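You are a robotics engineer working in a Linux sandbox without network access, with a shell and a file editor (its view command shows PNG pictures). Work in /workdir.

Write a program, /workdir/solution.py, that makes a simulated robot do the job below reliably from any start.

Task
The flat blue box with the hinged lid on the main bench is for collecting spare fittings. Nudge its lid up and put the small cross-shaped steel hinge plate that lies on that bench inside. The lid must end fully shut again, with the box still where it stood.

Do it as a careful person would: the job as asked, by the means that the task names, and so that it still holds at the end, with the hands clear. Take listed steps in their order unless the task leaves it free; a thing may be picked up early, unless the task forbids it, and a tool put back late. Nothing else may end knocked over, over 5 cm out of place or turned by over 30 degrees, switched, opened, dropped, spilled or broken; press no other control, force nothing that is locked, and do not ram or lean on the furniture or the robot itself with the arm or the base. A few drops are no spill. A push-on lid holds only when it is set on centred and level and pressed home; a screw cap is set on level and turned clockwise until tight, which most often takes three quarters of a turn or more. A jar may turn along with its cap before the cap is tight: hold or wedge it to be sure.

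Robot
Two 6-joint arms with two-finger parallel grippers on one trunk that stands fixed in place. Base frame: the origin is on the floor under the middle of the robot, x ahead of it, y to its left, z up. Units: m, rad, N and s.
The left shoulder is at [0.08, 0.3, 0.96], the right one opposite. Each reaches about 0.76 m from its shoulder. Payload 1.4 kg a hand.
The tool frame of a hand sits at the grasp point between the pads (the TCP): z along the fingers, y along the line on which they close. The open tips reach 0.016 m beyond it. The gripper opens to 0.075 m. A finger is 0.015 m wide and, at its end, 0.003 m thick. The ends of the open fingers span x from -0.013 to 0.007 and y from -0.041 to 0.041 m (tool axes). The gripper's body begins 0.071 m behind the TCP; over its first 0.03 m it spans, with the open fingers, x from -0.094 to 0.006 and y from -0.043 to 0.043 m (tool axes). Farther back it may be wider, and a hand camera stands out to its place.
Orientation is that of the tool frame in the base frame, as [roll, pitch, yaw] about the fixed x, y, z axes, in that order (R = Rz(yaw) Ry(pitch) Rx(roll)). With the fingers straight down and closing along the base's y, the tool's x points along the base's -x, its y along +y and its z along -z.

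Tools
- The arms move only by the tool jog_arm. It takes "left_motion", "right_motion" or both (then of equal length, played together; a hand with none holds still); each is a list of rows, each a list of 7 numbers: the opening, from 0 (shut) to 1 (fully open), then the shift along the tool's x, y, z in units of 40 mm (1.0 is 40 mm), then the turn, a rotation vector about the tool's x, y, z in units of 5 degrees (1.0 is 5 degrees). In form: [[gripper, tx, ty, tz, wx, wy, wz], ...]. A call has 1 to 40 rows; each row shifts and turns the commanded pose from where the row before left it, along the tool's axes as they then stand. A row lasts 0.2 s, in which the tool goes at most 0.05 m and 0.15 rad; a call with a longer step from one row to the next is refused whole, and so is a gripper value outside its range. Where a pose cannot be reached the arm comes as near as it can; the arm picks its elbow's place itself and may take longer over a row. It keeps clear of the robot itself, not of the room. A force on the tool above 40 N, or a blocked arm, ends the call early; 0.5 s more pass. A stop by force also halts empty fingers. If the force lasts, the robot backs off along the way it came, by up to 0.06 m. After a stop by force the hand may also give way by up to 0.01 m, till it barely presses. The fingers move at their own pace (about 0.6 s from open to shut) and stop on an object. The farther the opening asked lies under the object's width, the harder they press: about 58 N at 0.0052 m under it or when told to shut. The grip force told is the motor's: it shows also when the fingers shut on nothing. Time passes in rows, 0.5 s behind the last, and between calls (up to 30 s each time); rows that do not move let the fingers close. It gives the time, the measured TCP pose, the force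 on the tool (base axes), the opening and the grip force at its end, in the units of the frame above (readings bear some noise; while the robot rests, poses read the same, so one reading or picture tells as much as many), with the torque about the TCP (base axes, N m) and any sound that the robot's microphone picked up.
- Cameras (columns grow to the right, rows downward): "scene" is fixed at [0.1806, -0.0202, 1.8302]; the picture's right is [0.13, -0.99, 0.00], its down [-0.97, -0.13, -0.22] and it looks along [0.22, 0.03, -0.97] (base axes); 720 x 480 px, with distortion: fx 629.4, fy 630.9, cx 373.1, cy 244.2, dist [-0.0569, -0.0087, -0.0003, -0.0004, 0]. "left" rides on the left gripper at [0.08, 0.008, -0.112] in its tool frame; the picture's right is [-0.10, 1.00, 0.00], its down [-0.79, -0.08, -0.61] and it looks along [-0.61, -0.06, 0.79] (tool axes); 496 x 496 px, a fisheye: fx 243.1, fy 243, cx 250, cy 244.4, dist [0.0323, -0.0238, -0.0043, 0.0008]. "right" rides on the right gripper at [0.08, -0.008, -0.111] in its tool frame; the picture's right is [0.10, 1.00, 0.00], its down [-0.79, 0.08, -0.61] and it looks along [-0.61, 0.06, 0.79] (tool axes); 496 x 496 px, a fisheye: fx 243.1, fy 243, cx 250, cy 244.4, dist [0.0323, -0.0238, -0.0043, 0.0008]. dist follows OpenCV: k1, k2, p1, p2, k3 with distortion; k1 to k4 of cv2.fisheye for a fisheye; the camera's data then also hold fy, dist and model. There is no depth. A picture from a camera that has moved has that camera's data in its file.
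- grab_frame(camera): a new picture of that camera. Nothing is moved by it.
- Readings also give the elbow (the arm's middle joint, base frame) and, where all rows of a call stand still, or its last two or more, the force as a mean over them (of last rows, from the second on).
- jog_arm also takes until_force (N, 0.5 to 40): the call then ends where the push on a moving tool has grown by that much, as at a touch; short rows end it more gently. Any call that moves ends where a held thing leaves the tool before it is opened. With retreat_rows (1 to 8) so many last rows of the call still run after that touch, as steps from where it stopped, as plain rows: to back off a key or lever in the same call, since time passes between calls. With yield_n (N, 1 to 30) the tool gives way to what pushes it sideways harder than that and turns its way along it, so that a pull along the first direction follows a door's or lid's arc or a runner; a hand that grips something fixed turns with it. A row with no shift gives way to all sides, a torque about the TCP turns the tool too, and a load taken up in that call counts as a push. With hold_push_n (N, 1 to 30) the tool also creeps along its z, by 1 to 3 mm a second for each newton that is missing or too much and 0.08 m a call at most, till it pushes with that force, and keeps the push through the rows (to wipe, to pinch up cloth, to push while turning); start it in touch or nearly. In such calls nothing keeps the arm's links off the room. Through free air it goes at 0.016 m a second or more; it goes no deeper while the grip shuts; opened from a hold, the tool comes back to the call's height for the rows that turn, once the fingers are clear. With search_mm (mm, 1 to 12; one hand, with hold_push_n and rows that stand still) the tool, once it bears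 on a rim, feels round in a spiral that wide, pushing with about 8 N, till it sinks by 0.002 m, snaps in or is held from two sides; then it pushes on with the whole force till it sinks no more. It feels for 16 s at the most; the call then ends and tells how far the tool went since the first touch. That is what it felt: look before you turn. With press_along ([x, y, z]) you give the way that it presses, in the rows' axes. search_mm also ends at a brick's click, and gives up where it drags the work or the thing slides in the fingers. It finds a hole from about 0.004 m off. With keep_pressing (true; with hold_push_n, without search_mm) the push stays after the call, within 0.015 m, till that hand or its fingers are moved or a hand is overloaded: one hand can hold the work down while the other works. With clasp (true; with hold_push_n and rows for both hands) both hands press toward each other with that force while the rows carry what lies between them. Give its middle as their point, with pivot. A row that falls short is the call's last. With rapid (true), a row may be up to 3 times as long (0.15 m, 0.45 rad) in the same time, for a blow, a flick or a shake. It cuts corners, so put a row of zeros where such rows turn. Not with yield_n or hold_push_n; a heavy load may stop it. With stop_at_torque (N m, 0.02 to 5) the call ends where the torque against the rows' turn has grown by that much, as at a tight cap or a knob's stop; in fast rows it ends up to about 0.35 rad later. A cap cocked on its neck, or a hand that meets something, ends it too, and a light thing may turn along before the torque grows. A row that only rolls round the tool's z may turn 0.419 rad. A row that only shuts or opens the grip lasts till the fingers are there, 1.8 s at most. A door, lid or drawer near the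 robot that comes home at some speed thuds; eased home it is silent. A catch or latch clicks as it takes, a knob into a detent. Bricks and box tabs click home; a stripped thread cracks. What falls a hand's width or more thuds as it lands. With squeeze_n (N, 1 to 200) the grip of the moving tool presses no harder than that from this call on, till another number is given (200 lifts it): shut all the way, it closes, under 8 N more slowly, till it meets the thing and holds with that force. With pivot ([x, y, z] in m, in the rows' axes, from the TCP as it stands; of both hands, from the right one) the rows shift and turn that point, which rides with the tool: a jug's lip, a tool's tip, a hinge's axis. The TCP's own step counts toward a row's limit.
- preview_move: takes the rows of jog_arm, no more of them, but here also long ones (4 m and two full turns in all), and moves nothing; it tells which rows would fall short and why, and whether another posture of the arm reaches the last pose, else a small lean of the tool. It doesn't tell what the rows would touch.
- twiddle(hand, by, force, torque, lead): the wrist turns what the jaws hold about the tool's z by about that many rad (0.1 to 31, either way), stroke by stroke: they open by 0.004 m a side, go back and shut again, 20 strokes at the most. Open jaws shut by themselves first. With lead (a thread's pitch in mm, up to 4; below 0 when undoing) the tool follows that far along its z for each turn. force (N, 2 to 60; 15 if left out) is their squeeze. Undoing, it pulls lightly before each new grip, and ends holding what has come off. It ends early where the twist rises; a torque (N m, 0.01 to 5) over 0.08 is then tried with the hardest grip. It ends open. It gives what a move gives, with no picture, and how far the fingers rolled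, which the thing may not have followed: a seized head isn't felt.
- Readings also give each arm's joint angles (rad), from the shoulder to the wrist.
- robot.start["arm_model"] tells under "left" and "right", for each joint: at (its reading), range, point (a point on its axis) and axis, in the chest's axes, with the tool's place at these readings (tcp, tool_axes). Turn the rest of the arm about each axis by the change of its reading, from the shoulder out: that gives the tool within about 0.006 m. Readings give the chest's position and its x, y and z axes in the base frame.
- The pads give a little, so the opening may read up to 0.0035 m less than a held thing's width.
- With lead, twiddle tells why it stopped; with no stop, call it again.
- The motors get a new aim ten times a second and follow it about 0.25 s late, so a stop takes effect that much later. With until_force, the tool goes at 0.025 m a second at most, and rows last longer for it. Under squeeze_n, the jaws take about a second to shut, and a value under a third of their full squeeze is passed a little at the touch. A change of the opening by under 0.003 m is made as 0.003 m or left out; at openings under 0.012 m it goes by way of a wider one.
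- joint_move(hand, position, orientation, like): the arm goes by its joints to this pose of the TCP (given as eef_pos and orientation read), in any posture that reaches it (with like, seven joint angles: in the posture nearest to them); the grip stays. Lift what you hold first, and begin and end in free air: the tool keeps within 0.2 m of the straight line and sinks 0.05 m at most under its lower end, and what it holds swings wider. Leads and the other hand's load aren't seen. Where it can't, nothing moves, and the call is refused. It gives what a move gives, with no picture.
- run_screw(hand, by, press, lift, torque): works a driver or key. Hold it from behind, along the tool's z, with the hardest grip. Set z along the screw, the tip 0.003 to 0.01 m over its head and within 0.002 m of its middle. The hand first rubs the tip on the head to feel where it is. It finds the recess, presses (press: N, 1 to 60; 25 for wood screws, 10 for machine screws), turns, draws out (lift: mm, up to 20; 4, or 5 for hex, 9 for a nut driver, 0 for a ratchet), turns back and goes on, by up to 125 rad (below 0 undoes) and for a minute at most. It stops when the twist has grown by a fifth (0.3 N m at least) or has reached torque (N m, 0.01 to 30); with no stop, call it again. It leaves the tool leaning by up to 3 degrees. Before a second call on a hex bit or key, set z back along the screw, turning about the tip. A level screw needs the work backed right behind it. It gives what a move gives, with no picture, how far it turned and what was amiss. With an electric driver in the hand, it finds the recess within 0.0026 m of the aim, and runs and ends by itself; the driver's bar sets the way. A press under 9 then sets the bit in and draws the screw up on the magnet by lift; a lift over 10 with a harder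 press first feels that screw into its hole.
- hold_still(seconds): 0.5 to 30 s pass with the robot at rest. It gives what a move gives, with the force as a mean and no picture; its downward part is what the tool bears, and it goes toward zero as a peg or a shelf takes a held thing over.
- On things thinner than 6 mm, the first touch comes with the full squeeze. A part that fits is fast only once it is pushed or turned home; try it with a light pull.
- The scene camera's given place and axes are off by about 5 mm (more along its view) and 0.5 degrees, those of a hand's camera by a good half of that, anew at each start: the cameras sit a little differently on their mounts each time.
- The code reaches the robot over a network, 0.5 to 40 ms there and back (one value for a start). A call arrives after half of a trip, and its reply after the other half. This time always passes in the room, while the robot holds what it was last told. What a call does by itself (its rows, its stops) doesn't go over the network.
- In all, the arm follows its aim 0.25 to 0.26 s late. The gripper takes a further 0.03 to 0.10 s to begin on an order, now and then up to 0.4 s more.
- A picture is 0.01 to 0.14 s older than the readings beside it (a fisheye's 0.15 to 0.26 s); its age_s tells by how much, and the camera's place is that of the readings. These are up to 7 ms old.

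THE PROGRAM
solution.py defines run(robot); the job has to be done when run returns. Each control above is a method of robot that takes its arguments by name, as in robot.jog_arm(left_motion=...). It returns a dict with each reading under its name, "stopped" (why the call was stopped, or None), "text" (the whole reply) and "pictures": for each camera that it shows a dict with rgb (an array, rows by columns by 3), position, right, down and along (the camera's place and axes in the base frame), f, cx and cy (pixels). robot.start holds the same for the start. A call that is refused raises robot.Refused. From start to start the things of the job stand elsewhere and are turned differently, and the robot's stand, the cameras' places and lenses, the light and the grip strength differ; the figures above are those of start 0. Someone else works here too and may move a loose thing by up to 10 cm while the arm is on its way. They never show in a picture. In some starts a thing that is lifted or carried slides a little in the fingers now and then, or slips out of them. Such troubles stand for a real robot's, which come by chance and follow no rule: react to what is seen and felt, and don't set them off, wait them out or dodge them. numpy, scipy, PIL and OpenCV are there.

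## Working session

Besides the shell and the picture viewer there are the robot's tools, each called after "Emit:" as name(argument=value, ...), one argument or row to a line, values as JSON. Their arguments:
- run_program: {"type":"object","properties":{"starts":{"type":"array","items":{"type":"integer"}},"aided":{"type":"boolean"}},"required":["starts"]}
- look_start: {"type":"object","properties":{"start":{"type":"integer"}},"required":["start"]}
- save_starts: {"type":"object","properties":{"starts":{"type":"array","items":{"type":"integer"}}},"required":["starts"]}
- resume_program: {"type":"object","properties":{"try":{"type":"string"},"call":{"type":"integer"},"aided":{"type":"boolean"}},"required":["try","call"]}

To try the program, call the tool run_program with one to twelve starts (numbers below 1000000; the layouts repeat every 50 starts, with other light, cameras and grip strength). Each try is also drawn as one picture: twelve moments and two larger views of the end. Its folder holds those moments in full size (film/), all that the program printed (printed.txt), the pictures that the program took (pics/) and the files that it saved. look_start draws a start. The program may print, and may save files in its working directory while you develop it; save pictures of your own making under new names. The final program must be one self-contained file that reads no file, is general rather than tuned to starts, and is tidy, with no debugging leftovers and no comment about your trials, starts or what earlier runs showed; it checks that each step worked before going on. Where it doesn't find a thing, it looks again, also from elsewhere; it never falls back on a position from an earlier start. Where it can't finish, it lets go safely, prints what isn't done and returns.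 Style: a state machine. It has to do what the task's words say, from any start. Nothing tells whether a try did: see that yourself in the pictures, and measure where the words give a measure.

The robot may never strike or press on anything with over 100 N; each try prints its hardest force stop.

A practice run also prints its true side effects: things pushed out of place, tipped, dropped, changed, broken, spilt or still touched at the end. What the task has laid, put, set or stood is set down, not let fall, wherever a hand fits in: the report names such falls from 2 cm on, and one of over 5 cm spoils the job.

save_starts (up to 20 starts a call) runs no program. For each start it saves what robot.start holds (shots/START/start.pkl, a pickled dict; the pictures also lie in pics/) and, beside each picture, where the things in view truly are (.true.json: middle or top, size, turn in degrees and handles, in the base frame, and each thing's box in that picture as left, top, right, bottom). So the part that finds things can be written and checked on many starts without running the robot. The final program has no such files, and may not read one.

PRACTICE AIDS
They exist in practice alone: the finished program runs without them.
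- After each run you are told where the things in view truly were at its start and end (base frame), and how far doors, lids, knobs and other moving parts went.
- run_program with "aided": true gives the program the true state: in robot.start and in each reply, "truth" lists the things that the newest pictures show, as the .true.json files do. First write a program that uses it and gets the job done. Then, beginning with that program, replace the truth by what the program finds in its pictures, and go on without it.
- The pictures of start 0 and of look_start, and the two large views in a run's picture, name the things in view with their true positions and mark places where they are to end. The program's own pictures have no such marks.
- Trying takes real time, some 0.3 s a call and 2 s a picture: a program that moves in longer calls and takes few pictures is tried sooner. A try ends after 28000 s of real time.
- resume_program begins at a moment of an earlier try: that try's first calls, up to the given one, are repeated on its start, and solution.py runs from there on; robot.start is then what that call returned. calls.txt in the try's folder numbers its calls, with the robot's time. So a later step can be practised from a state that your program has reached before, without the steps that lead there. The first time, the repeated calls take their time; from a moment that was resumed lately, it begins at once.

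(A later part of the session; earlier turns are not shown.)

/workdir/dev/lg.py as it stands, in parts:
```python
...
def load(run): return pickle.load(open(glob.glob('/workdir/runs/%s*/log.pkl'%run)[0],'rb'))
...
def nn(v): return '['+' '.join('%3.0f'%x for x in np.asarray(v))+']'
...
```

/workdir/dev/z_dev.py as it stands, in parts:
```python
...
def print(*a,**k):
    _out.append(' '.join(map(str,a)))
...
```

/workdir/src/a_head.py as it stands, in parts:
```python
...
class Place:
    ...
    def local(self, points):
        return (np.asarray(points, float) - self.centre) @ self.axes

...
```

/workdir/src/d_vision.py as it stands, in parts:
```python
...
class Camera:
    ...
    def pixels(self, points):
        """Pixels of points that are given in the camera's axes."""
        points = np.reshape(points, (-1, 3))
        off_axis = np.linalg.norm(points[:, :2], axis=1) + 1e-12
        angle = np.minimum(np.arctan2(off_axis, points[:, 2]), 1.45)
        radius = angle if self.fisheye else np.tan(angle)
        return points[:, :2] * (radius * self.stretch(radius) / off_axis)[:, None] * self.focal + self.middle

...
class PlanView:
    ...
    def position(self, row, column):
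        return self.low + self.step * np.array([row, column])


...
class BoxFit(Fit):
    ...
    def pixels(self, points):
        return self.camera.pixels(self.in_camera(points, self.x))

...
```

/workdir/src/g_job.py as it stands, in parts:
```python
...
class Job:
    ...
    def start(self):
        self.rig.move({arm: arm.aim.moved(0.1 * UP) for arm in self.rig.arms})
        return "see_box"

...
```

View /tmp/v.png

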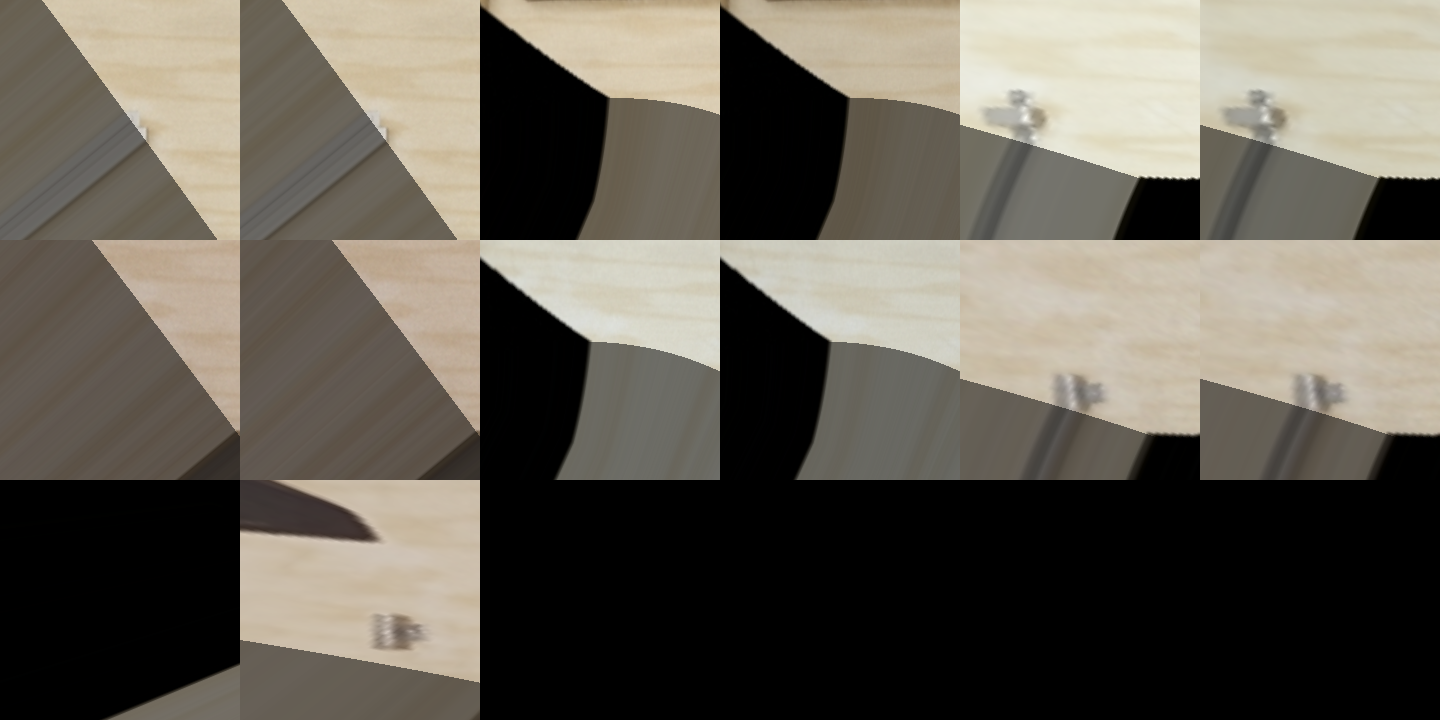

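```bash
cd /workdir; cat > /tmp/t4.py <<'E'
import sys,json;sys.path.insert(0,'/workdir/dev')
from lg import *
LAY=json.load(open('/workdir/dev/lay.json'))
def marg(cam,p):
    px=cam.pixels(cam.local(np.array(p)))[0];h,w=cam.rgb.shape[:2];return min(px[0],w-px[0],px[1],h-px[1])
R=[]
for n in range(50):
    s=pickle.load(open(f'/workdir/shots/{n}/start.pkl','rb'));cam=Camera(s['pictures']['scene']);l=LAY[n];sx=max(l['edge']+.062,.48)
    m=[marg(cam,[sx+dx,y,.88]) for dx,y in((0,0),(-.03,.22),(.05,.24),(.07,.2),(.03,.29),(-.01,.31))]+[marg(cam,[*l['plate'][:2],.88]),marg(cam,[*l['box'][:2],.93])]
    if min(m)<70: print(n,cam.position.round(2),nn(m))
E
python /tmp/t4.py
```

```text
2 [0.58 0.1  1.87] [217 117  74  87  56  62 109 212]
15 [0.26 0.14 1.86] [138   9  31  61  -5 -35 181 206]
41 [0.42 0.12 1.86] [222  79  63  89  30  18 135 190]
45 [0.26 0.03 1.85] [171  39  60  90  24  -4 210 186]
47 [0.59 0.18 1.84] [191 100  52  62  36  46  86 180]
```

```bash
cd /workdir; wc -l src/*.py; cat src/g_job.py
```

```text
  104 src/a_head.py
   86 src/b_kin.py
   59 src/c_box.py
  437 src/d_vision.py
  258 src/e_arms.py
  304 src/f_plan.py
  523 src/g_job.py
 1771 total
# ---------------------------------------------------------------- the job

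SLIDE_PRESS = 7.0           # N with which each hand bears on the lid to slide the box
WEDGE_V = 0.034             # how far toward the tab the fingertips enter the seam
HEEL = (0.225, 0.035)       # where (box axes) a hand that works at the seam comes nearly down to the bench
FORK_IN = -0.018            # where the forks' tips are, from the lid's side edges
PLATE_MATCH = 0.7           # a picture that matches less than this doesn't show the plate
WIDEST_SEAM = 0.003         # a wider dark band under the lid is a gap
SURE_OF_TAB = 15            # so many edge points tell the tab from the hinge
EASY, FEASIBLE = 0.33, 0.08         # scores of a way to carry the plate

# How often each state may be entered.
STOWING = {"see_plate": 50, "move_box_aside": 4, "bring_box": 16, "unlatch": 6, "raise_lid": 6, "pick_plate": 12}
TRIES = {"start": 1, "recover": 50, "see_box": 90, **STOWING, "put_plate": 12, "put_plate_back": 6,
         "lower_lid": 5, "press_lid": 6, "return_box": 14}


class Job:
    """Each state is a method that returns the name of the next."""

    def __init__(self, robot):
        self.rig = Rig(robot)
        self.room = Room()
        self.tries = dict(TRIES)
        self.scene = None           # the picture in which the box was last found
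        self.home = None            # where the box stood
        self.spot = None            # where it is opened, with its tab toward the robot
        self.tab_votes = 0.0        # the evidence that the tab is on the side where it is taken to be
        self.corrections = 0        # small slides that were made to get the box home
        self.plate = None           # where the plate was last seen on the bench
        self.carry = Carry()
        self.trail = []             # the aims through which the plate has been carried since it was gripped
        self.way_out = {}           # the shifts by which hands in touch with something back off
        self.shut = True
        self.touched = self.carried_in = self.stowed = self.given_up = False

    @property
    def box(self):
        return self.room.box

    @property
    def lid_up(self):
        return self.room.lid_angle > AJAR

    def box_near(self, place, distance, angle):
        return self.box.distance(place) < distance and abs(self.box.turn_to(place)) < angle

    @property
    def at_home(self):
        """Whether the box stands where it stood; a slight miss that several slides didn't mend is left."""
        slack = 1 + 0.5 * min(self.corrections, 4)
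        return self.box_near(self.home, 0.005 * slack, 0.035 * slack)

    @property
    def holding(self):
        return bool(self.trail) and BAR[0] < self.carry.grasp.arm.width < 0.056

    # ---- looking

    def count_tab_votes(self, fit):
        """Weighs on which side the tab is. Tells whether the box was taken the wrong way round."""
        self.tab_votes += fit.tab_votes()
        if self.tab_votes >= -2:
            return False
        self.tab_votes = -self.tab_votes
        self.room.box, self.home = (replace(place, yaw=wrap(place.yaw + np.pi)) for place in (self.box, self.home))
        return True

    def views(self):
        """Pictures of the bench: from above, the same with the arms farther aside, and one from each hand."""
        for wide in (False, True):
            self.park(wide)
            yield self.rig.scene_camera()
        for arm in self.rig.arms:
            self.travel({arm: lookout(arm)})
            if self.box:
                with suppress(Trouble):
                    self.sight(arm)
            yield self.true_camera(arm, self.rig.hand_camera(arm))
            self.park()

    def true_camera(self, arm, camera):
        return Fit(camera, arm.read_tcp, self.box, arm.error, np.ones(6)).corrected_camera()

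    def sight(self, arm):
        """Finds where a hand truly is, from the box in its picture."""
        camera = self.rig.hand_camera(arm)
        for guess in (arm.error, np.zeros(6)):
            fit = BoxFit(camera, arm.read_tcp, self.box, self.room.lid_angle, guess, [0.012] * 3 + [0.07] * 3)
            if fit.sound and np.linalg.norm(fit.x[:3]) < 0.045:
                if self.shut and self.tab_votes < 3 * SURE_OF_TAB and self.count_tab_votes(fit):
                    raise Trouble("the tab is on the other side")
                arm.error = fit.x
                return fit
        raise Trouble(f"the {arm.name} hand's camera doesn't find the box where it was")

    def sight_both(self):
        for arm in self.rig.arms:
            self.sight(arm)

    def check_lid(self):
        """Looks at the seam from low down, at a corner beside the tab, to tell whether the lid is shut."""
        for arm in (self.rig.right, self.rig.left):
            spot = self.box.world([0.11 * arm.side, 0.1, 0.1])
            self.travel({arm: Aim(spot, leaning(-0.9 * arm.side, 0.9), FULL_OPENING)})
            height = self.sight(arm).gap_height()
            if height is not None:
                self.shut = height < WIDEST_SEAM
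                self.room.lid_angle = 0.0 if self.shut else AJAR
                return
            self.park()
        raise Trouble("the seam is not to be seen")

    def sight_plate(self, arm):
        """Finds where over the bench a hand truly is, from the plate in its picture."""
        camera, near = self.rig.hand_camera(arm), self.plate.centre[:2]
        bench = self.true_camera(arm, camera).without(self.box, self.room.lid_angle)
        plate, _ = find_plate(bench, near - 0.09, near + 0.09)
        guess = arm.error + np.r_[self.plate.centre - plate.centre, np.zeros(3)]
        camera.hidden = bench.hidden
        fit = PlateFit(camera, arm.read_tcp, self.plate, guess, [0.01, 0.01, 1e-5, 1e-4, 1e-4, 0.15])
        change = fit.x - arm.error
        if fit.match < 0.6 or np.linalg.norm(change[:3]) > 0.035 or abs(change[5]) > 0.3:
            raise Trouble("the plate is no longer where it was")
        arm.error = fit.x

    # ---- moving

    def travel(self, aims):
        """Takes hands through free air to new aims."""
        ways = {arm: joint_way(self.room, arm, aim) for arm, aim in aims.items()}
        count = max(map(len, ways.values()))
        tracks = {}
        for arm, way in ways.items():
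            picks = np.minimum(np.arange(count), len(way) - 1)
            tracks[arm] = [(arm.pose_at(q + arm.bias), aims[arm].width) for q in way[picks]]
            arm.aim = aims[arm]
        stopped = self.rig.play(tracks)
        if stopped:
            raise Trouble(f"a hand was stopped on its way ({stopped})")

    def park(self, wide=False):
        aims = {arm: parked(arm, wide) for arm in self.rig.arms}
        aims = {arm: aim for arm, aim in aims.items() if np.linalg.norm(aim.tip - arm.aim.tip) > 0.01}
        if aims:
            self.travel(aims)
        for arm in aims:
            if arm.steps_to((arm.read_tcp, arm.read_axes)) > 2:
                self.rig.rejoin(arm)

    def back_off(self):
        """Takes the force off the hands and draws them out of touch."""
        way_out, self.way_out = self.way_out, {}
        if way_out:
            self.rig.move({arm: Aim(arm.tip, arm.aim.axes, arm.aim.width) for arm in way_out}, 3)
            self.rig.settle({arm: arm.aim.moved(shift) for arm, shift in way_out.items()}, 0.008, tries=4)

    def drag(self, aims_at):
        """Fingertips that hover near aims_at(0) bear down there and move on to aims_at(1)."""
        rig, first, last = self.rig, aims_at(0.0), aims_at(1.0)
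        rig.settle({arm: aim.moved(0.012 * UP) for arm, aim in first.items()}, 0.0025)
        self.way_out = {arm: 0.035 * aim.back for arm, aim in first.items()}
        lead = {arm: 0.002 * UP for arm in first}
        count = int(max(np.linalg.norm(last[arm].tip - first[arm].tip) for arm in first) / 0.035) + 1
        for step in range(count + 6):
            aims = aims_at(min(step / count, 1.0))
            stopped = rig.move({arm: aim.moved(lead[arm], force=-SLIDE_PRESS * UP) for arm, aim in aims.items()},
                               5 if step == 0 else 1)
            misses = {arm: (aim.tip - arm.tip) * [1, 1, 0] for arm, aim in aims.items()}
            worst = max(map(np.linalg.norm, misses.values()))
            off_the_lid = any(arm.tip[2] < aim.tip[2] - 0.012 for arm, aim in aims.items())
            if stopped or off_the_lid or worst > 0.045 or step >= count and worst < 0.002:
                break
            for arm in first:
                lead[arm] += 0.8 * misses[arm]
        rig.move({arm: replace(arm.aim, tip=np.r_[arm.tip[:2], arm.aim.tip[2]]) for arm in first}, 2)
        self.back_off()

    def slide(self, end):
        """The hands bear on the lid and take the box along, toward this end."""
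        start = self.box
        end, bearing = plan_slide(self.rig.arms, start, end)
        length = max(np.linalg.norm(end.world(spot) - start.world(spot)) for spot, _ in bearing.values())
        stretch = 1 + 0.004 / max(length, 0.008)        # the fingers give, so the box trails them

        def aims_at(share):
            place = start.toward(end, share * stretch)
            return {arm: Aim(place.world(spot), axes) for arm, (spot, axes) in bearing.items()}

        self.travel({arm: aim.backed(0.04) for arm, aim in aims_at(0).items()})
        for arm in bearing:
            self.sight(arm)
        self.touched = True
        self.drag(aims_at)
        self.room.box = end
        return "see_box"

    def next_slide(self, goal):
        """The next place on the way to a goal. The box is turned far only at the work spot, which has room."""
        turning = self.box.turn_to(goal)
        if abs(turning) < 0.3:
            return goal
        if self.box.distance(self.spot) > 0.03:
            return replace(self.spot, yaw=self.box.yaw)
        return replace(self.spot, yaw=self.box.yaw + turning / np.ceil(abs(turning) / 1.15))

    def touch_down(self, arm, aim, force):
        """Lowers a hand to an aim, and on till it bears on what is there. Tells by how much it misses the aim."""
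        self.rig.settle({arm: aim.moved(0.011 * UP)})
        self.rig.settle({arm: aim}, 0.002, rows=3, tries=2)
        if self.rig.move({arm: replace(aim, force=-force * UP)}, 4):
            raise Trouble("the hand was stopped as it came down")
        return aim.tip - arm.tip

    # ---- deciding

    def gap_to_plate(self, end):
        """How near to the plate's middle the box comes on its way to this end."""
        return min(Room(box=self.box.toward(end, share)).ground_gap(self.plate.centre)
                   for share in np.linspace(0.1, 1, 10))

    def plate_in_the_way(self):
        """Whether the box or a hand's heel would meet the plate, or too little room would be left to take it."""
        u, v, _ = self.spot.local(self.plate.centre)
        if (self.gap_to_plate(replace(self.spot, yaw=self.box.yaw)) < 0.045 or np.hypot(u, v) < 0.175
                or np.hypot(abs(u) - HEEL[0], v - HEEL[1]) < 0.065):
            return True
        room = Room(self.room.edge, self.spot, WIDE_OPEN)
        return plan_carry(room, self.rig.arms, self.plate, floor_points(self.spot)).score < EASY

    def plan_fetch(self, box):
        """The way to take the plate to a free place within easy reach, with the box standing here."""
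        return plan_carry(replace(self.room, box=box), self.rig.arms, self.plate, waiting_points(self.room.edge))

    def place_aside(self):
        """A place near the box's way at which it leaves more room round the plate, or None."""
        box = self.box
        places = [Place(x, y, box.yaw) for x in (self.spot.x, box.x) for y in (0.0, box.y - 0.06, box.y + 0.06)]
        places = [place for place in places if box.distance(place) > 0.03 and place.y > min(self.home.y, 0) - 0.07]
        if not self.plate:
            return places[0]
        least_gap = min(0.04, self.room.ground_gap(self.plate.centre))
        options = best_first((self.plan_fetch(place).score - 1.5 * self.carry.score, place)
                             for place in places if self.gap_to_plate(place) >= least_gap)
        return options[0][1] if options else None

    def next_to_tidy(self):
        if self.lid_up:
            return "lower_lid"
        if not self.shut and self.tries["press_lid"]:
            return "press_lid"
        return None if self.at_home else "return_box"

    def next_with_lid_up(self):
        if not self.plate:
            return "lower_lid"
        self.carry = plan_carry(self.room, self.rig.arms, self.plate, floor_points(self.box))
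        if self.carry.score < 0.7 * EASY:
            self.carry = max(self.carry, self.plan_fetch(self.box), key=lambda carry: carry.score)
        return "pick_plate" if self.carry.score > FEASIBLE else "lower_lid"

    def next_with_lid_down(self):
        if not self.plate:
            return "move_box_aside"
        if self.plate_in_the_way():
            self.carry = self.plan_fetch(self.box)
            if self.carry.score < EASY and self.tries["move_box_aside"] and self.place_aside():
                return "move_box_aside"
            if self.carry.grasp:
                return "pick_plate"
            print("the plate is out of reach")
            self.given_up = True
            return self.next_to_tidy()
        slack = 1 if self.shut else 1.6
        miss = abs(self.box.x - self.spot.x), abs(self.box.y - self.spot.y), abs(self.box.turn_to(self.spot))
        if (miss > slack * np.array([0.012, 0.025, 0.06])).any():
            return "bring_box"
        return "unlatch" if self.shut else "raise_lid"

    # ---- states

    def start(self):
        self.rig.move({arm: arm.aim.moved(0.1 * UP) for arm in self.rig.arms})
        return "see_box"

    def see_box(self):
        """Finds the box and its lid, with the hands away."""
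        for camera in self.views():
            fit = find_box(camera, self.box, may_be_open=not self.shut)
            if fit:
                break
        else:
            raise Trouble("the box is not to be seen")
        self.scene, self.room.box, self.room.lid_angle = camera, fit.place(), fit.lid_angle
        self.park()
        if not self.touched:
            self.home, self.room.edge = self.box, find_bench_edge(camera, self.box)
            self.spot = Place(max(self.room.edge + 0.062, 0.48), 0.0, np.pi / 2)
        if self.shut:
            self.count_tab_votes(fit)
        if not self.given_up and (self.lid_up or not self.stowed):
            return "see_plate"
        return self.next_to_tidy()

    def see_plate(self):
        """Finds the plate, in the box or on the bench, and picks the next step toward stowing it."""
        self.plate = None
        for camera in chain([self.scene], self.views()):
            self.stowed = self.carried_in and self.lid_up and plate_in_box(camera, self.box) > PLATE_MATCH
            plate, match = find_plate(camera.without(self.box, self.room.lid_angle),
                                      (self.room.edge - 0.04, BENCH_LOW[1]), BENCH_HIGH)
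            if self.stowed or match > PLATE_MATCH:
                self.plate = None if self.stowed else plate
                break
        self.park()
        return self.next_with_lid_up() if self.lid_up else self.next_with_lid_down()

    def move_box_aside(self):
        return self.slide(self.place_aside())

    def bring_box(self):
        return self.slide(self.next_slide(self.spot))

    def come_beside(self, aims):
        """Brings both hands in from the sides, to just short of these aims."""
        out = {arm: outward(self.box, arm) for arm in aims}
        self.travel({arm: aim.moved(0.06 * out[arm] - 0.02 * AHEAD + 0.005 * UP) for arm, aim in aims.items()})
        self.sight_both()
        self.rig.settle({arm: aim.moved(0.018 * out[arm]) for arm, aim in aims.items()}, 0.003)
        with suppress(Trouble) if self.lid_up else nullcontext():
            self.sight_both()
        self.way_out = {arm: 0.045 * out[arm] for arm in aims}
        self.rig.settle({arm: aim.moved(0.004 * out[arm]) for arm, aim in aims.items()})

    def unlatch(self):
        """A fingertip on either side wedges into the seam and nudges the lid off its catch."""
        wedges = {arm: side_aim(self.box, arm, 0.0, WEDGE_V, 0.051, 45, 25, 0.04, 8) for arm in self.rig.arms}
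        self.come_beside(wedges)
        if self.tab_votes < SURE_OF_TAB:
            raise Trouble("the tab can't be told from the hinge")
        self.touched, self.shut = True, False
        pinch = Pinch(self.rig, self.box, wedges)
        pinch.seat(12)
        pinch.wedge(range(14, 29 if self.tries["unlatch"] == TRIES["unlatch"] - 1 else 35, 2))
        self.back_off()
        return "see_box"

    def forks(self, *pose):
        return {arm: fork_aim(self.box, arm, *pose) for arm in self.rig.arms}

    def swing_lid(self, poses):
        for pose in poses:
            self.rig.settle(self.forks(*pose), 0.003, rows=2, tries=2)

    def raise_lid(self):
        """The lower fingers slip into the gap and take the lid round to its stop."""
        self.check_lid()
        if self.shut:
            raise Trouble("the lid is still on its catch")
        self.come_beside(self.forks(6, 0.0))
        Pinch(self.rig, self.box, self.forks(6, 0.0)).seat(8)
        self.swing_lid([(7, -0.006), (10, -0.009), (13, -0.013)])
        self.swing_lid([(degrees, FORK_IN) for degrees in range(17, 98, 8)])
        self.back_off()
        return "see_box"

    def lower_lid(self):
        """The forks pull the standing lid over and ease it down onto its catch.

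        The upper fingers rise with the lid, and the lower ones leave it briskly: else the box comes along."""
        arms = self.rig.arms
        self.come_beside(self.forks(93, 0.008, 0.046))
        self.swing_lid([(93, FORK_IN, 0.046), (82, FORK_IN, 0.048)])
        pull = [self.forks(degrees, FORK_IN, radius) for degrees, radius in (
            (77, 0.051), (72, 0.055), (67, 0.06), (63, 0.064), (59, 0.07), (55, 0.077), (51, 0.084), (47, 0.09))]
        if self.rig.follow({arm: [aims[arm] for aims in pull] for arm in arms}):
            raise Trouble("the hands were stopped at the lid")
        self.swing_lid([(degrees, FORK_IN) for degrees in range(41, 16, -8)] + [(11, -0.014), (7, -0.008), (4, -0.003)])
        self.rig.follow({arm: [arm.aim.moved(0.035 * outward(self.box, arm))] for arm in arms})
        self.way_out = {arm: 0.02 * outward(self.box, arm) for arm in arms}
        self.back_off()
        return "see_box"

    def pick_plate(self):
        """Comes down astride the plate till the fingertips touch, which tells their true height, and grips."""
        rig, arm, aim = self.rig, self.carry.grasp.arm, self.carry.grasp.aim
        if not arm.error.any():
            self.travel({arm: lookout(arm)})
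            self.sight(arm)
        error_by_box = arm.error.copy()
        self.travel({arm: aim.backed(0.06)})
        self.sight_plate(arm)
        self.way_out = {arm: 0.04 * aim.back}
        for _ in range(3):
            rig.settle({arm: aim.backed(0.028)}, 0.003)
            self.sight_plate(arm)
            miss = self.touch_down(arm, aim, 5)
            arm.error[2] += miss[2]
            if np.linalg.norm(miss) < 0.005:
                break
        self.trail = [self.carry.way[0]]
        rig.move({arm: replace(aim, width=0.0, force=-3 * UP)})
        rig.rest()
        rig.settle({arm: self.trail[0]}, 0.004, 3)
        if not self.holding:
            raise Trouble("the plate is not in the fingers")
        arm.error = np.r_[error_by_box[:2], arm.error[2], error_by_box[3:]]
        return "put_plate"

    def set_down(self, aim):
        arm = self.carry.grasp.arm
        self.touch_down(arm, aim, 3)
        self.open_hand(arm)
        self.back_off()
        return "see_box"

    def open_hand(self, arm):
        self.rig.move({arm: replace(arm.aim, width=arm.width + 0.018)}, 4)
        self.trail, self.way_out = [], {arm: 0.06 * UP}

    def put_plate(self):
        """Carries the plate along its way, into the box or to a free place, and sets it down."""
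        arm, put = self.carry.grasp.arm, self.carry.put
        into_box = self.room.ground_gap(put.tip) < 0
        self.carried_in |= into_box
        for aim in self.carry.way[1:]:
            self.trail.append(aim)
            self.rig.settle({arm: aim}, 0.004)
            if not self.holding:
                raise Trouble("the plate has slipped out")
            if into_box and self.room.ground_gap(aim.tip) < 0.05:
                with suppress(Trouble):
                    self.sight(arm)
        return self.set_down(put)

    def put_plate_back(self):
        grasp = self.carry.grasp
        for aim in self.trail[::-1]:
            self.rig.settle({grasp.arm: aim}, 0.004)
            self.trail = self.trail[:-1] or self.trail
        return self.set_down(grasp.putting(grasp.plate.centre, grasp.aim.axes))

    def press_lid(self):
        """Both hands press the lid home near its tab, harder and harder till the catch clicks."""
        rig, box = self.rig, self.box
        if not self.box_near(self.spot, 0.035, 0.2):
            return self.slide(self.next_slide(self.spot))
        self.room.lid_angle = AJAR
        pairs = [(1.0, [with_lid([arm.side * u, 0.04, LID_TOP], AJAR) for arm in rig.arms]) for u in (0.075, 0.06)]
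        _, bearing = plan_bearing(rig.arms, [box], pairs, steep=0.6)
        if not bearing:
            raise Trouble("the lid can't be reached with both hands")
        aims = {arm: Aim(box.world(spot), axes) for arm, (spot, axes) in bearing.items()}
        self.travel({arm: aim.backed(0.04) for arm, aim in aims.items()})
        self.sight_both()
        rig.settle({arm: aim.moved(0.012 * UP) for arm, aim in aims.items()}, 0.003)
        self.way_out = {arm: 0.045 * aim.back for arm, aim in aims.items()}
        rig.clicked = False
        for force in range(3, 22, 2):
            if rig.move({arm: replace(aim, force=-force * UP) for arm, aim in aims.items()}, 3) or rig.clicked:
                break
        self.back_off()
        self.park()
        self.check_lid()
        if not self.shut:
            raise Trouble("the lid didn't catch")
        return "see_box"

    def return_box(self):
        self.corrections += self.box_near(self.home, 0.03, 0.2)
        return self.slide(self.next_slide(self.home))

    # ---- running the states

    def recover(self):
        """Gets the hands empty and out of touch, and gives the state to go on with."""
        if self.holding:
            return "put_plate_back"
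        if self.trail:
            self.trail, self.way_out = [], {self.carry.grasp.arm: 0.05 * UP}
        self.back_off()
        for arm in self.rig.arms:
            arm.forget_error()
        return "see_box"

    def step(self, state):
        """Runs a state, or finds the way on when it has been tried too often."""
        if not self.tries[state]:
            self.given_up = True
            return "see_box" if state in STOWING else None
        self.tries[state] -= 1
        try:
            return getattr(self, state)()
        except (Trouble, self.rig.robot.Refused) as trouble:
            print(f"{state}: {trouble}")
            return "recover"

    def let_go(self):
        if self.holding:
            self.open_hand(self.carry.grasp.arm)
        self.back_off()
        self.park()

    def left_undone(self):
        checks = (("the plate is not in the box", self.stowed), ("the lid is not shut", self.shut),
                  ("the box is not back in its place", not self.touched or self.at_home))
        return [words for words, done in checks if not done]


def run(robot):
    job, state = Job(robot), "start"
    try:
        while state:
            state = job.step(state)
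        job.let_go()
    except (Trouble, robot.Refused) as trouble:
        print(f"the hands could not be taken clear: {trouble}")
    undone = job.left_undone()
    if undone:
        print("Not done: " + "; ".join(undone))
    else:
        print("Done: the plate is in the box, which is shut and stands where it stood.")
```

```bash
cd /workdir; cat src/a_head.py src/f_plan.py; cat dev/bld.sh dev/ed.py
```

```text
"""Put the hinge plate into the blue box and shut the box again where it stood."""
from contextlib import nullcontext, suppress
from copy import copy
from dataclasses import dataclass, field, replace
from functools import lru_cache
from itertools import chain

import cv2
import numpy as np
from scipy.ndimage import gaussian_filter1d, map_coordinates
from scipy.spatial.transform import Rotation

BENCH = 0.88                                # height of the bench top
AHEAD, LEFT, UP = np.eye(3)
TIP = np.array([0.0, 0.0, 0.016])           # middle of the fingertips, from the TCP
FULL_OPENING = 0.075


class Trouble(Exception):
    """A step did not work."""


# ---------------------------------------------------------------- geometry

def unit(v):
    v = np.asarray(v, float)
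    return v / (np.linalg.norm(v, axis=-1, keepdims=True) + 1e-12)


def wrap(angle, period=2 * np.pi):
    return (angle + period / 2) % period - period / 2


def turn(vector):
    return Rotation.from_rotvec(vector).as_matrix()


def turn_vector(matrix):
    return Rotation.from_matrix(matrix).as_rotvec()


def rot_x(a):
    c, s = np.cos(a), np.sin(a)
    return np.array([[1, 0, 0], [0, c, -s], [0, s, c]])


def rot_y(a):
    c, s = np.cos(a), np.sin(a)
    return np.array([[c, 0, s], [0, 1, 0], [-s, 0, c]])


def rot_z(a):
    c, s = np.cos(a), np.sin(a)
    return np.array([[c, -s, 0], [s, c, 0], [0, 0, 1]])


def frame(z, x):
    """Axes with this z, and with x as near to the given one as can be."""
    z = unit(z)
    x = unit(x - z * (x @ z))
    return np.c_[x, np.cross(z, x), z]


def corners(*spans):
    return np.array(np.meshgrid(*spans)).reshape(3, -1).T


def linearise(function, x, step=1e-4):
    value = function(x)
    return value, np.array([(function(x + step * e) - value) / step for e in np.eye(len(x))]).T


@dataclass(frozen=True)
class Place:
    """Where a thing stands on the bench."""
    x: float
    y: float
    yaw: float

    @property
    def centre(self):
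        return np.array([self.x, self.y, BENCH])

    @property
    def axes(self):
        return rot_z(self.yaw)

    def world(self, points):
        return np.asarray(points, float) @ self.axes.T + self.centre

    def local(self, points):
        return (np.asarray(points, float) - self.centre) @ self.axes

    def distance(self, other):
        return float(np.hypot(other.x - self.x, other.y - self.y))

    def turn_to(self, other):
        return wrap(other.yaw - self.yaw)

    def toward(self, other, share):
        return Place(self.x + share * (other.x - self.x), self.y + share * (other.y - self.y),
                     self.yaw + share * self.turn_to(other))


# ---------------------------------------------------------------- planning

@lru_cache(maxsize=256)
def hand_points(width):
    """Points all over the gripper's skin, in tool axes."""
    solids = gripper_solids(width)
    return np.vstack([np.linspace(solid, np.roll(solid, shift, 0), 3, endpoint=False).reshape(-1, 3)
                      for solid in solids for shift in (1, 2, 4)])


def block_gap(points, low, high):
    beyond = np.maximum(low - points, points - high)
    return np.linalg.norm(np.maximum(beyond, 0), axis=1) + np.minimum(beyond.max(1), 0)


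@dataclass
class Room:
    """What the hands have to keep clear of."""
    edge: float = BENCH_LOW[0]
    box: Place = None
    lid_angle: float = 0.0

    def box_gap(self, points):
        local, half = self.box.local(points), np.array([HALF_LENGTH, HALF_WIDTH + 0.004, 0])
        base = block_gap(local, -half, half + SEAM * UP)
        hollow = -block_gap(local, [-0.091, -0.055, -1], [0.091, 0.055, 1])
        lid = block_gap(with_lid(local, -self.lid_angle), -half + SEAM * UP, half + LID_TOP * UP)
        return min(np.maximum(base, hollow).min(), lid.min())

    def ground_gap(self, point):
        """How far a point lies beside the box, seen from above."""
        half = np.array([HALF_LENGTH, HALF_WIDTH, 9])
        return block_gap(self.box.local([point]), -half, half)[0]

    def gap(self, points):
        bench = block_gap(points, [self.edge, -9, 0], [9, 9, BENCH]).min()
        return min(bench, self.box_gap(points)) if self.box else bench

    def gap_at(self, side, q, skin):
        tcp, axes, joints = forward(side, q)
        return min(self.gap(skin @ axes.T + tcp), self.gap(np.array(joints[2:])) - 0.045)


def parked(arm, wide=False):
    """An aim beside the bench, out of the scene camera's way."""
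    heading = arm.side * (1.1 if wide else 0.65)
    return Aim(arm_base(arm.side) + rot_z(heading) @ [0.29, 0, 0.04], leaning(heading, 0.25), FULL_OPENING)


def lookout(arm):
    """An aim high over the bench, from which the hand's camera looks down on it."""
    return Aim(np.array([0.5, 0.17 * arm.side, BENCH + 0.24]), leaning(-0.3 * arm.side, 0.85), FULL_OPENING)


def joint_way(room, arm, aim):
    """Joint angles that lead from where the arm is to an aim, past the bench and the box."""
    if inverse(arm.side, aim.tcp, aim.axes)[1] < -0.03:
        raise Trouble(f"the {arm.name} arm can't reach")
    start, end = arm.q, arm.joints(aim)
    skin = hand_points(max(arm.aim.width, aim.width))

    def raised(q, height):
        tcp, axes, _ = forward(arm.side, q)
        for share in (1.0, 0.6, 0.3):
            other, margin = inverse(arm.side, tcp + share * height * UP, axes)
            if margin > 0.02:
                return other
        return q

    def through(*vias):
        stops = [start, *vias, end]
        return np.vstack([np.linspace(a, b, int(abs(b - a).max() / 0.1) + 2)[1:] for a, b in zip(stops, stops[1:])])

    def gap(way):
        return min(room.gap_at(arm.side, q, skin) for q in way)

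    wanted = min(0.04, gap([start]), gap([end])) - 0.004
    ways = [through()] + [through(raised(start, h), raised(end, h)) for h in (0.03, 0.07, 0.12)]
    ways.append(through(raised(start, 0.07), arm.joints(parked(arm)), raised(end, 0.07)))
    return max(ways, key=lambda way: min(gap(way), wanted))


def bearing_attitudes(arm, places, spot, steep):
    """The best ways to bear on a spot of the lid (box axes) at all these places: score, axes and the arm's balls.

    Fingers that lie flatter than these tilts have no grip on the lid. A hand that is rolled aside reaches farther."""
    skin = hand_points(0.0)
    skin = skin[skin[:, 2] < -0.03]
    tips = [place.world(spot) for place in places]
    reach = np.mean(tips, 0) - arm_base(arm.side)
    chosen = []
    for roll in np.radians([0, 95, -95]):
        found = []
        for heading in np.arctan2(reach[1], reach[0]) - arm.side * np.radians([0, 20, 40]):
            for tilt, grip in zip(np.radians([15, 22, 30, 35, 39]), [1, 1, 1, 1, 0.8]):
                aims = [Aim(tip, leaning(heading, tilt, roll)) for tip in tips]
                poses = [inverse(arm.side, aim.tcp, aim.axes) for aim in aims]
                ease = min((min(margin for _, margin in poses) - 0.08) / 0.27, 1.0)
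                score = grip * ease * (1 - steep * tilt) * (1 - 0.1 * abs(roll))
                if score > 0 and all(Room(box=place).gap(skin @ aim.axes.T + aim.tcp) > 0.012
                                     for place, aim in zip(places, aims)):
                    found.append((score, aims[0].axes, [arm_balls(arm.side, q, 0.0) for q, _ in poses]))
        chosen += sorted(found, key=lambda option: -option[0])[:5]
    return sorted(chosen, key=lambda option: -option[0])


def plan_bearing(arms, places, pairs, steep=0.2):
    """Picks one of these (merit, spots on the lid), and how the hands bear on it at all these places.

    Gives a score (1 is ample room and reach, 0 is none) and for each arm its spot and axes."""
    attitudes = lru_cache(None)(lambda arm, spot: bearing_attitudes(arm, places, spot, steep))
    best_score, best = 0.0, None
    for merit, spots in sorted(pairs, key=lambda pair: -pair[0]):
        lefts, rights = (attitudes(arm, tuple(spot)) for arm, spot in zip(arms, spots))
        for left, right in ((left, right) for left in lefts for right in rights):
            if merit * min(left[0], right[0]) > best_score:
                room = (min(map(clearance, left[2], right[2])) - 0.012) / 0.04
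                score = merit * min(left[0], right[0], room)
                if score > best_score:
                    best_score, best = score, dict(zip(arms, zip(spots, (left[1], right[1]))))
    return best_score, best


def slide_spots(start, end):
    """Pairs of spots on the lid by which the box is slid without slipping or tipping, each with its merit."""
    spots = np.vstack([box_ring(LID_TOP, 0.026, 3), corners([-0.028, 0, 0.028], [-0.0425, 0.0425], [LID_TOP]),
                       corners([-0.0785, 0.0785], [0], [LID_TOP])])
    heading = unit(start.local(end.centre)) * min(start.distance(end) / 0.02, 1.0)
    least = np.interp(abs(start.turn_to(end)), [0.05, 0.3], [0.08, 0.14])
    pairs = []
    for left, right in ((left, right) for left in spots for right in spots):
        spacing, pressure = np.linalg.norm(left - right), 0.85 * (left + right) / 2 + 0.033 * heading
        if spacing > least and (abs(pressure[:2]) < [0.085, 0.052]).all() and (start.axes @ (left - right))[1] > -0.03:
            pairs.append((1 + 5 * (spacing - 0.16) - 2 * np.linalg.norm(left[:2] + right[:2]), (left, right)))
    return pairs


def plan_slide(arms, start, end):
    """How far toward the end the box can be slid in one go, and how the hands bear on it for that.

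    Where only one hand reaches it, that hand bears on the lid's middle, and the box keeps its heading."""
    plans = []
    for share in (1.0, 0.7, 0.4):
        places = [start.toward(end, share * k) for k in (0, 0.5, 1)]
        if share == 1 or start.distance(places[-1]) > 0.04 or abs(start.turn_to(places[-1])) > 0.12:
            score, bearing = plan_bearing(arms, places, slide_spots(start, places[-1]))
            if score > 0.3:
                return places[-1], bearing
            plans.append((score * np.sqrt(share), places[-1], bearing))
    places, middle = [start, replace(end, yaw=start.yaw)], LID_TOP * UP
    merit = 0.25 if start.distance(end) > 0.005 and abs(start.turn_to(end)) < 0.3 else 0.01
    for arm in arms:
        plans += [(merit * score, places[-1], {arm: (middle, axes)})
                  for score, axes, _ in bearing_attitudes(arm, places, middle, 0.2)]
    _, end, bearing = max(plans, key=lambda plan: plan[0])
    if not bearing:
        raise Trouble("the box is out of reach")
    return end, bearing


def outward(box, arm):
    """The normal of the short wall on this arm's side, with the tab facing the robot."""
    return arm.side * box.axes[:, 0]


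def side_aim(box, arm, beyond, v, w, tilt, swing, width, stand_off=0.0):
    """Puts the corner of the lower fingertip at (v, w), so far beyond the arm's short wall.

    The fingers tilt toward the wall and swing toward the hinge; the upper finger stands off the wall."""
    out, back = outward(box, arm), -box.axes[:, 1]
    tilt, swing, stand_off = np.radians([tilt, swing, stand_off])
    axes = frame(np.cos(tilt) * (back * np.sin(swing) - UP * np.cos(swing)) - out * np.sin(tilt), -out)
    upper = np.sign(axes[:, 1] @ back)
    axes = turn(np.cross(upper * axes[:, 1], out) * stand_off) @ axes
    contact = np.array([0.005, -upper * (width / 2 + 0.0015), 0])
    corner = box.world([0, v, w]) + out * (HALF_LENGTH + beyond)
    return Aim(corner - axes @ contact, axes, width, contact=contact)


def fork_aim(box, arm, degrees, beyond, radius=None):
    """The open hand as a fork on the lid's side edge, its lower finger this far round the hinge."""
    last_swing = np.interp(box.x, [0.5, 0.55], [22, 33])        # fingers that point ahead reach farther
    usual_radius, tilt, swing, stand_off = (np.interp(degrees, [15, 90], ends)
                                            for ends in ([0.088, 0.078], [50, 44], [35, last_swing], [0, 9]))
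    _, v, w = HINGE + rot_x(np.radians(degrees)) @ [0, radius or usual_radius, 0]
    beyond -= FULL_OPENING * np.sin(np.radians(stand_off))
    return side_aim(box, arm, beyond, v, w, tilt, swing, FULL_OPENING, stand_off)


@dataclass(frozen=True)
class Grasp:
    """A way to take the plate by its bar."""
    arm: Arm
    plate: Place
    skew: float             # 0: by the bar's ends; a quarter turn: by its sides, standing on the wing
    tilt: float

    @property
    def on_wing(self):
        return abs(np.sin(self.skew)) > 0.9

    @property
    def aim(self):
        height = 0.001 + 0.006 * abs(np.sin(self.tilt)) + WING[2] * self.on_wing
        across = abs(np.array([np.sin(self.skew), np.cos(self.skew), 0]))
        span = 2 * (BAR[0] if self.on_wing else max(BAR @ across, WING @ across))
        return Aim(self.plate.centre + height * UP, leaning(self.plate.yaw + self.skew, self.tilt), span + 0.022)

    def held(self, aim):
        """A ring round the foot of the plate, when the hand that holds it is at this aim."""
        ring = 0.026 * turn(np.arange(8)[:, None] * UP * np.pi / 4) @ AHEAD
        return (self.plate.centre + ring - self.aim.tip) @ self.aim.axes @ aim.axes.T + aim.tip

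    def putting(self, point, axes):
        """The aim at which the held plate touches down on this point."""
        aim = Aim(point, axes)
        return aim.moved((point[2] - self.held(aim)[:, 2].min()) * UP)


@dataclass(frozen=True)
class Carry:
    """How the plate is taken, the way that it goes, and where it is set down."""
    score: float = 0.0
    grasp: Grasp = None
    way: list = None
    put: Aim = None


def room_for(room, arm, aims):
    """1 where the arm has ample reach and room at all these aims, 0 or less where it has none."""
    score = 1.0
    for aim in aims:
        margin = inverse(arm.side, aim.tcp, aim.axes)[1]
        if margin < 0.04:
            return 0.0
        skin = hand_points(round(aim.width, 3))
        points = skin @ aim.axes.T + aim.tcp
        score = min(score, margin / 0.25, room.box_gap(points) / 0.02,
                    (points[skin[:, 2] < -0.04, 2].min() - BENCH) / 0.02)
    return score


def best_first(options):
    return sorted((option for option in options if option[0] > 0.05), key=lambda option: -option[0])


def plan_grasps(room, arms, plate):
    """The best grasp for each arm and skew, with its score."""
    found = []
    for arm in arms:
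        for degrees in np.add.outer([0, 180], [-45, -30, -15, 0, 15, 30, 45, 75, 90, 105]).ravel():
            grasps = [Grasp(arm, plate, np.radians(degrees), tilt) for tilt in np.radians(np.arange(-11, 47, 3))]
            merit = 1 - 0.4 * abs(np.sin(2 * grasps[0].skew)) - 0.05 * grasps[0].on_wing
            found += best_first((merit * (1 - 0.6 * abs(grasp.tilt - 0.15))
                                 * room_for(room, arm, [grasp.aim, grasp.aim.backed(0.05)]), grasp)
                                for grasp in grasps)[:1]
    return best_first(found)


def plan_puts(room, grasp, points):
    """Aims at which the held plate can be set down on one of these points, with their scores."""
    options = []
    for point in points:
        reach = point - arm_base(grasp.arm.side)
        for swing in np.radians(np.arange(-80, 81, 20)):
            for tilt in np.radians(np.arange(-10, 41, 5)):
                merit = 1 - abs(tilt - grasp.tilt) - 0.1 * abs(swing)
                if merit > 0.4:
                    aim = grasp.putting(point, leaning(np.arctan2(reach[1], reach[0]) + swing, tilt))
                    opened = replace(aim, width=grasp.aim.width)
                    options.append((merit * room_for(room, grasp.arm, [opened, opened.moved(0.06 * UP)]), aim))
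    return best_first(options)


def carry_way(room, grasp, put):
    """Aims that take the held plate low over the bench, and just over the box's walls, to above the put."""
    way = []
    for share in np.linspace(0, 1, 7):
        aim = grasp.aim.toward(put, share)
        height = np.interp(room.ground_gap(aim.tip), [0.06, 0.1], [SEAM + 0.008, 0.015])
        way.append(grasp.putting(np.r_[aim.tip[:2], BENCH + height], aim.axes))
    return way


def plan_carry(room, arms, plate, points):
    """The best way to take the plate to one of these points; it scores 0 if there is none."""
    best = Carry()
    for grasp_score, grasp in plan_grasps(room, arms, plate)[:10]:
        for put_score, put in plan_puts(room, grasp, points)[:12] if grasp_score > best.score else ():
            way = carry_way(room, grasp, put)
            free = min(room_for(room, grasp.arm, [replace(aim, width=0.036) for aim in way]) * 1.5,
                       min(room.box_gap(grasp.held(aim)) for aim in way) / 0.006, 1.0)
            if grasp_score * put_score * free > best.score:
                best = Carry(grasp_score * put_score * free, grasp, way, put)
    return best


def floor_points(box):
    return box.world([[u, 0.008, FLOOR] for u in (-0.03, 0, 0.03)])


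def waiting_points(edge):
    """Free places on the bench, left of the work spot, where the plate is within easy reach."""
    return corners([max(edge + 0.06, 0.45), max(edge + 0.09, 0.49)], [0.31, 0.34], [BENCH])
#!/bin/bash
cd /workdir; if [ -z "$1" ]; then cat src/[a-g]_*.py > solution.py; else cat src/[a-g]_*.py dev/z_dev.py dev/$1 > solution.py; fi
def sub(f,a,b,cnt=1):
    s=open(f).read();assert s.count(a)>=1,(f,a);open(f,'w').write(s.replace(a,b,cnt))
def cut(f,a,b,new):
    s=open(f).read();i=s.index(a);j=s.index(b,i) if b else len(s);open(f,'w').write(s[:i]+new+s[j:])
A,B,C,V,E,F,G=['/workdir/src/'+n+'.py' for n in 'a_head b_kin c_box d_vision e_arms f_plan g_job'.split()]
```

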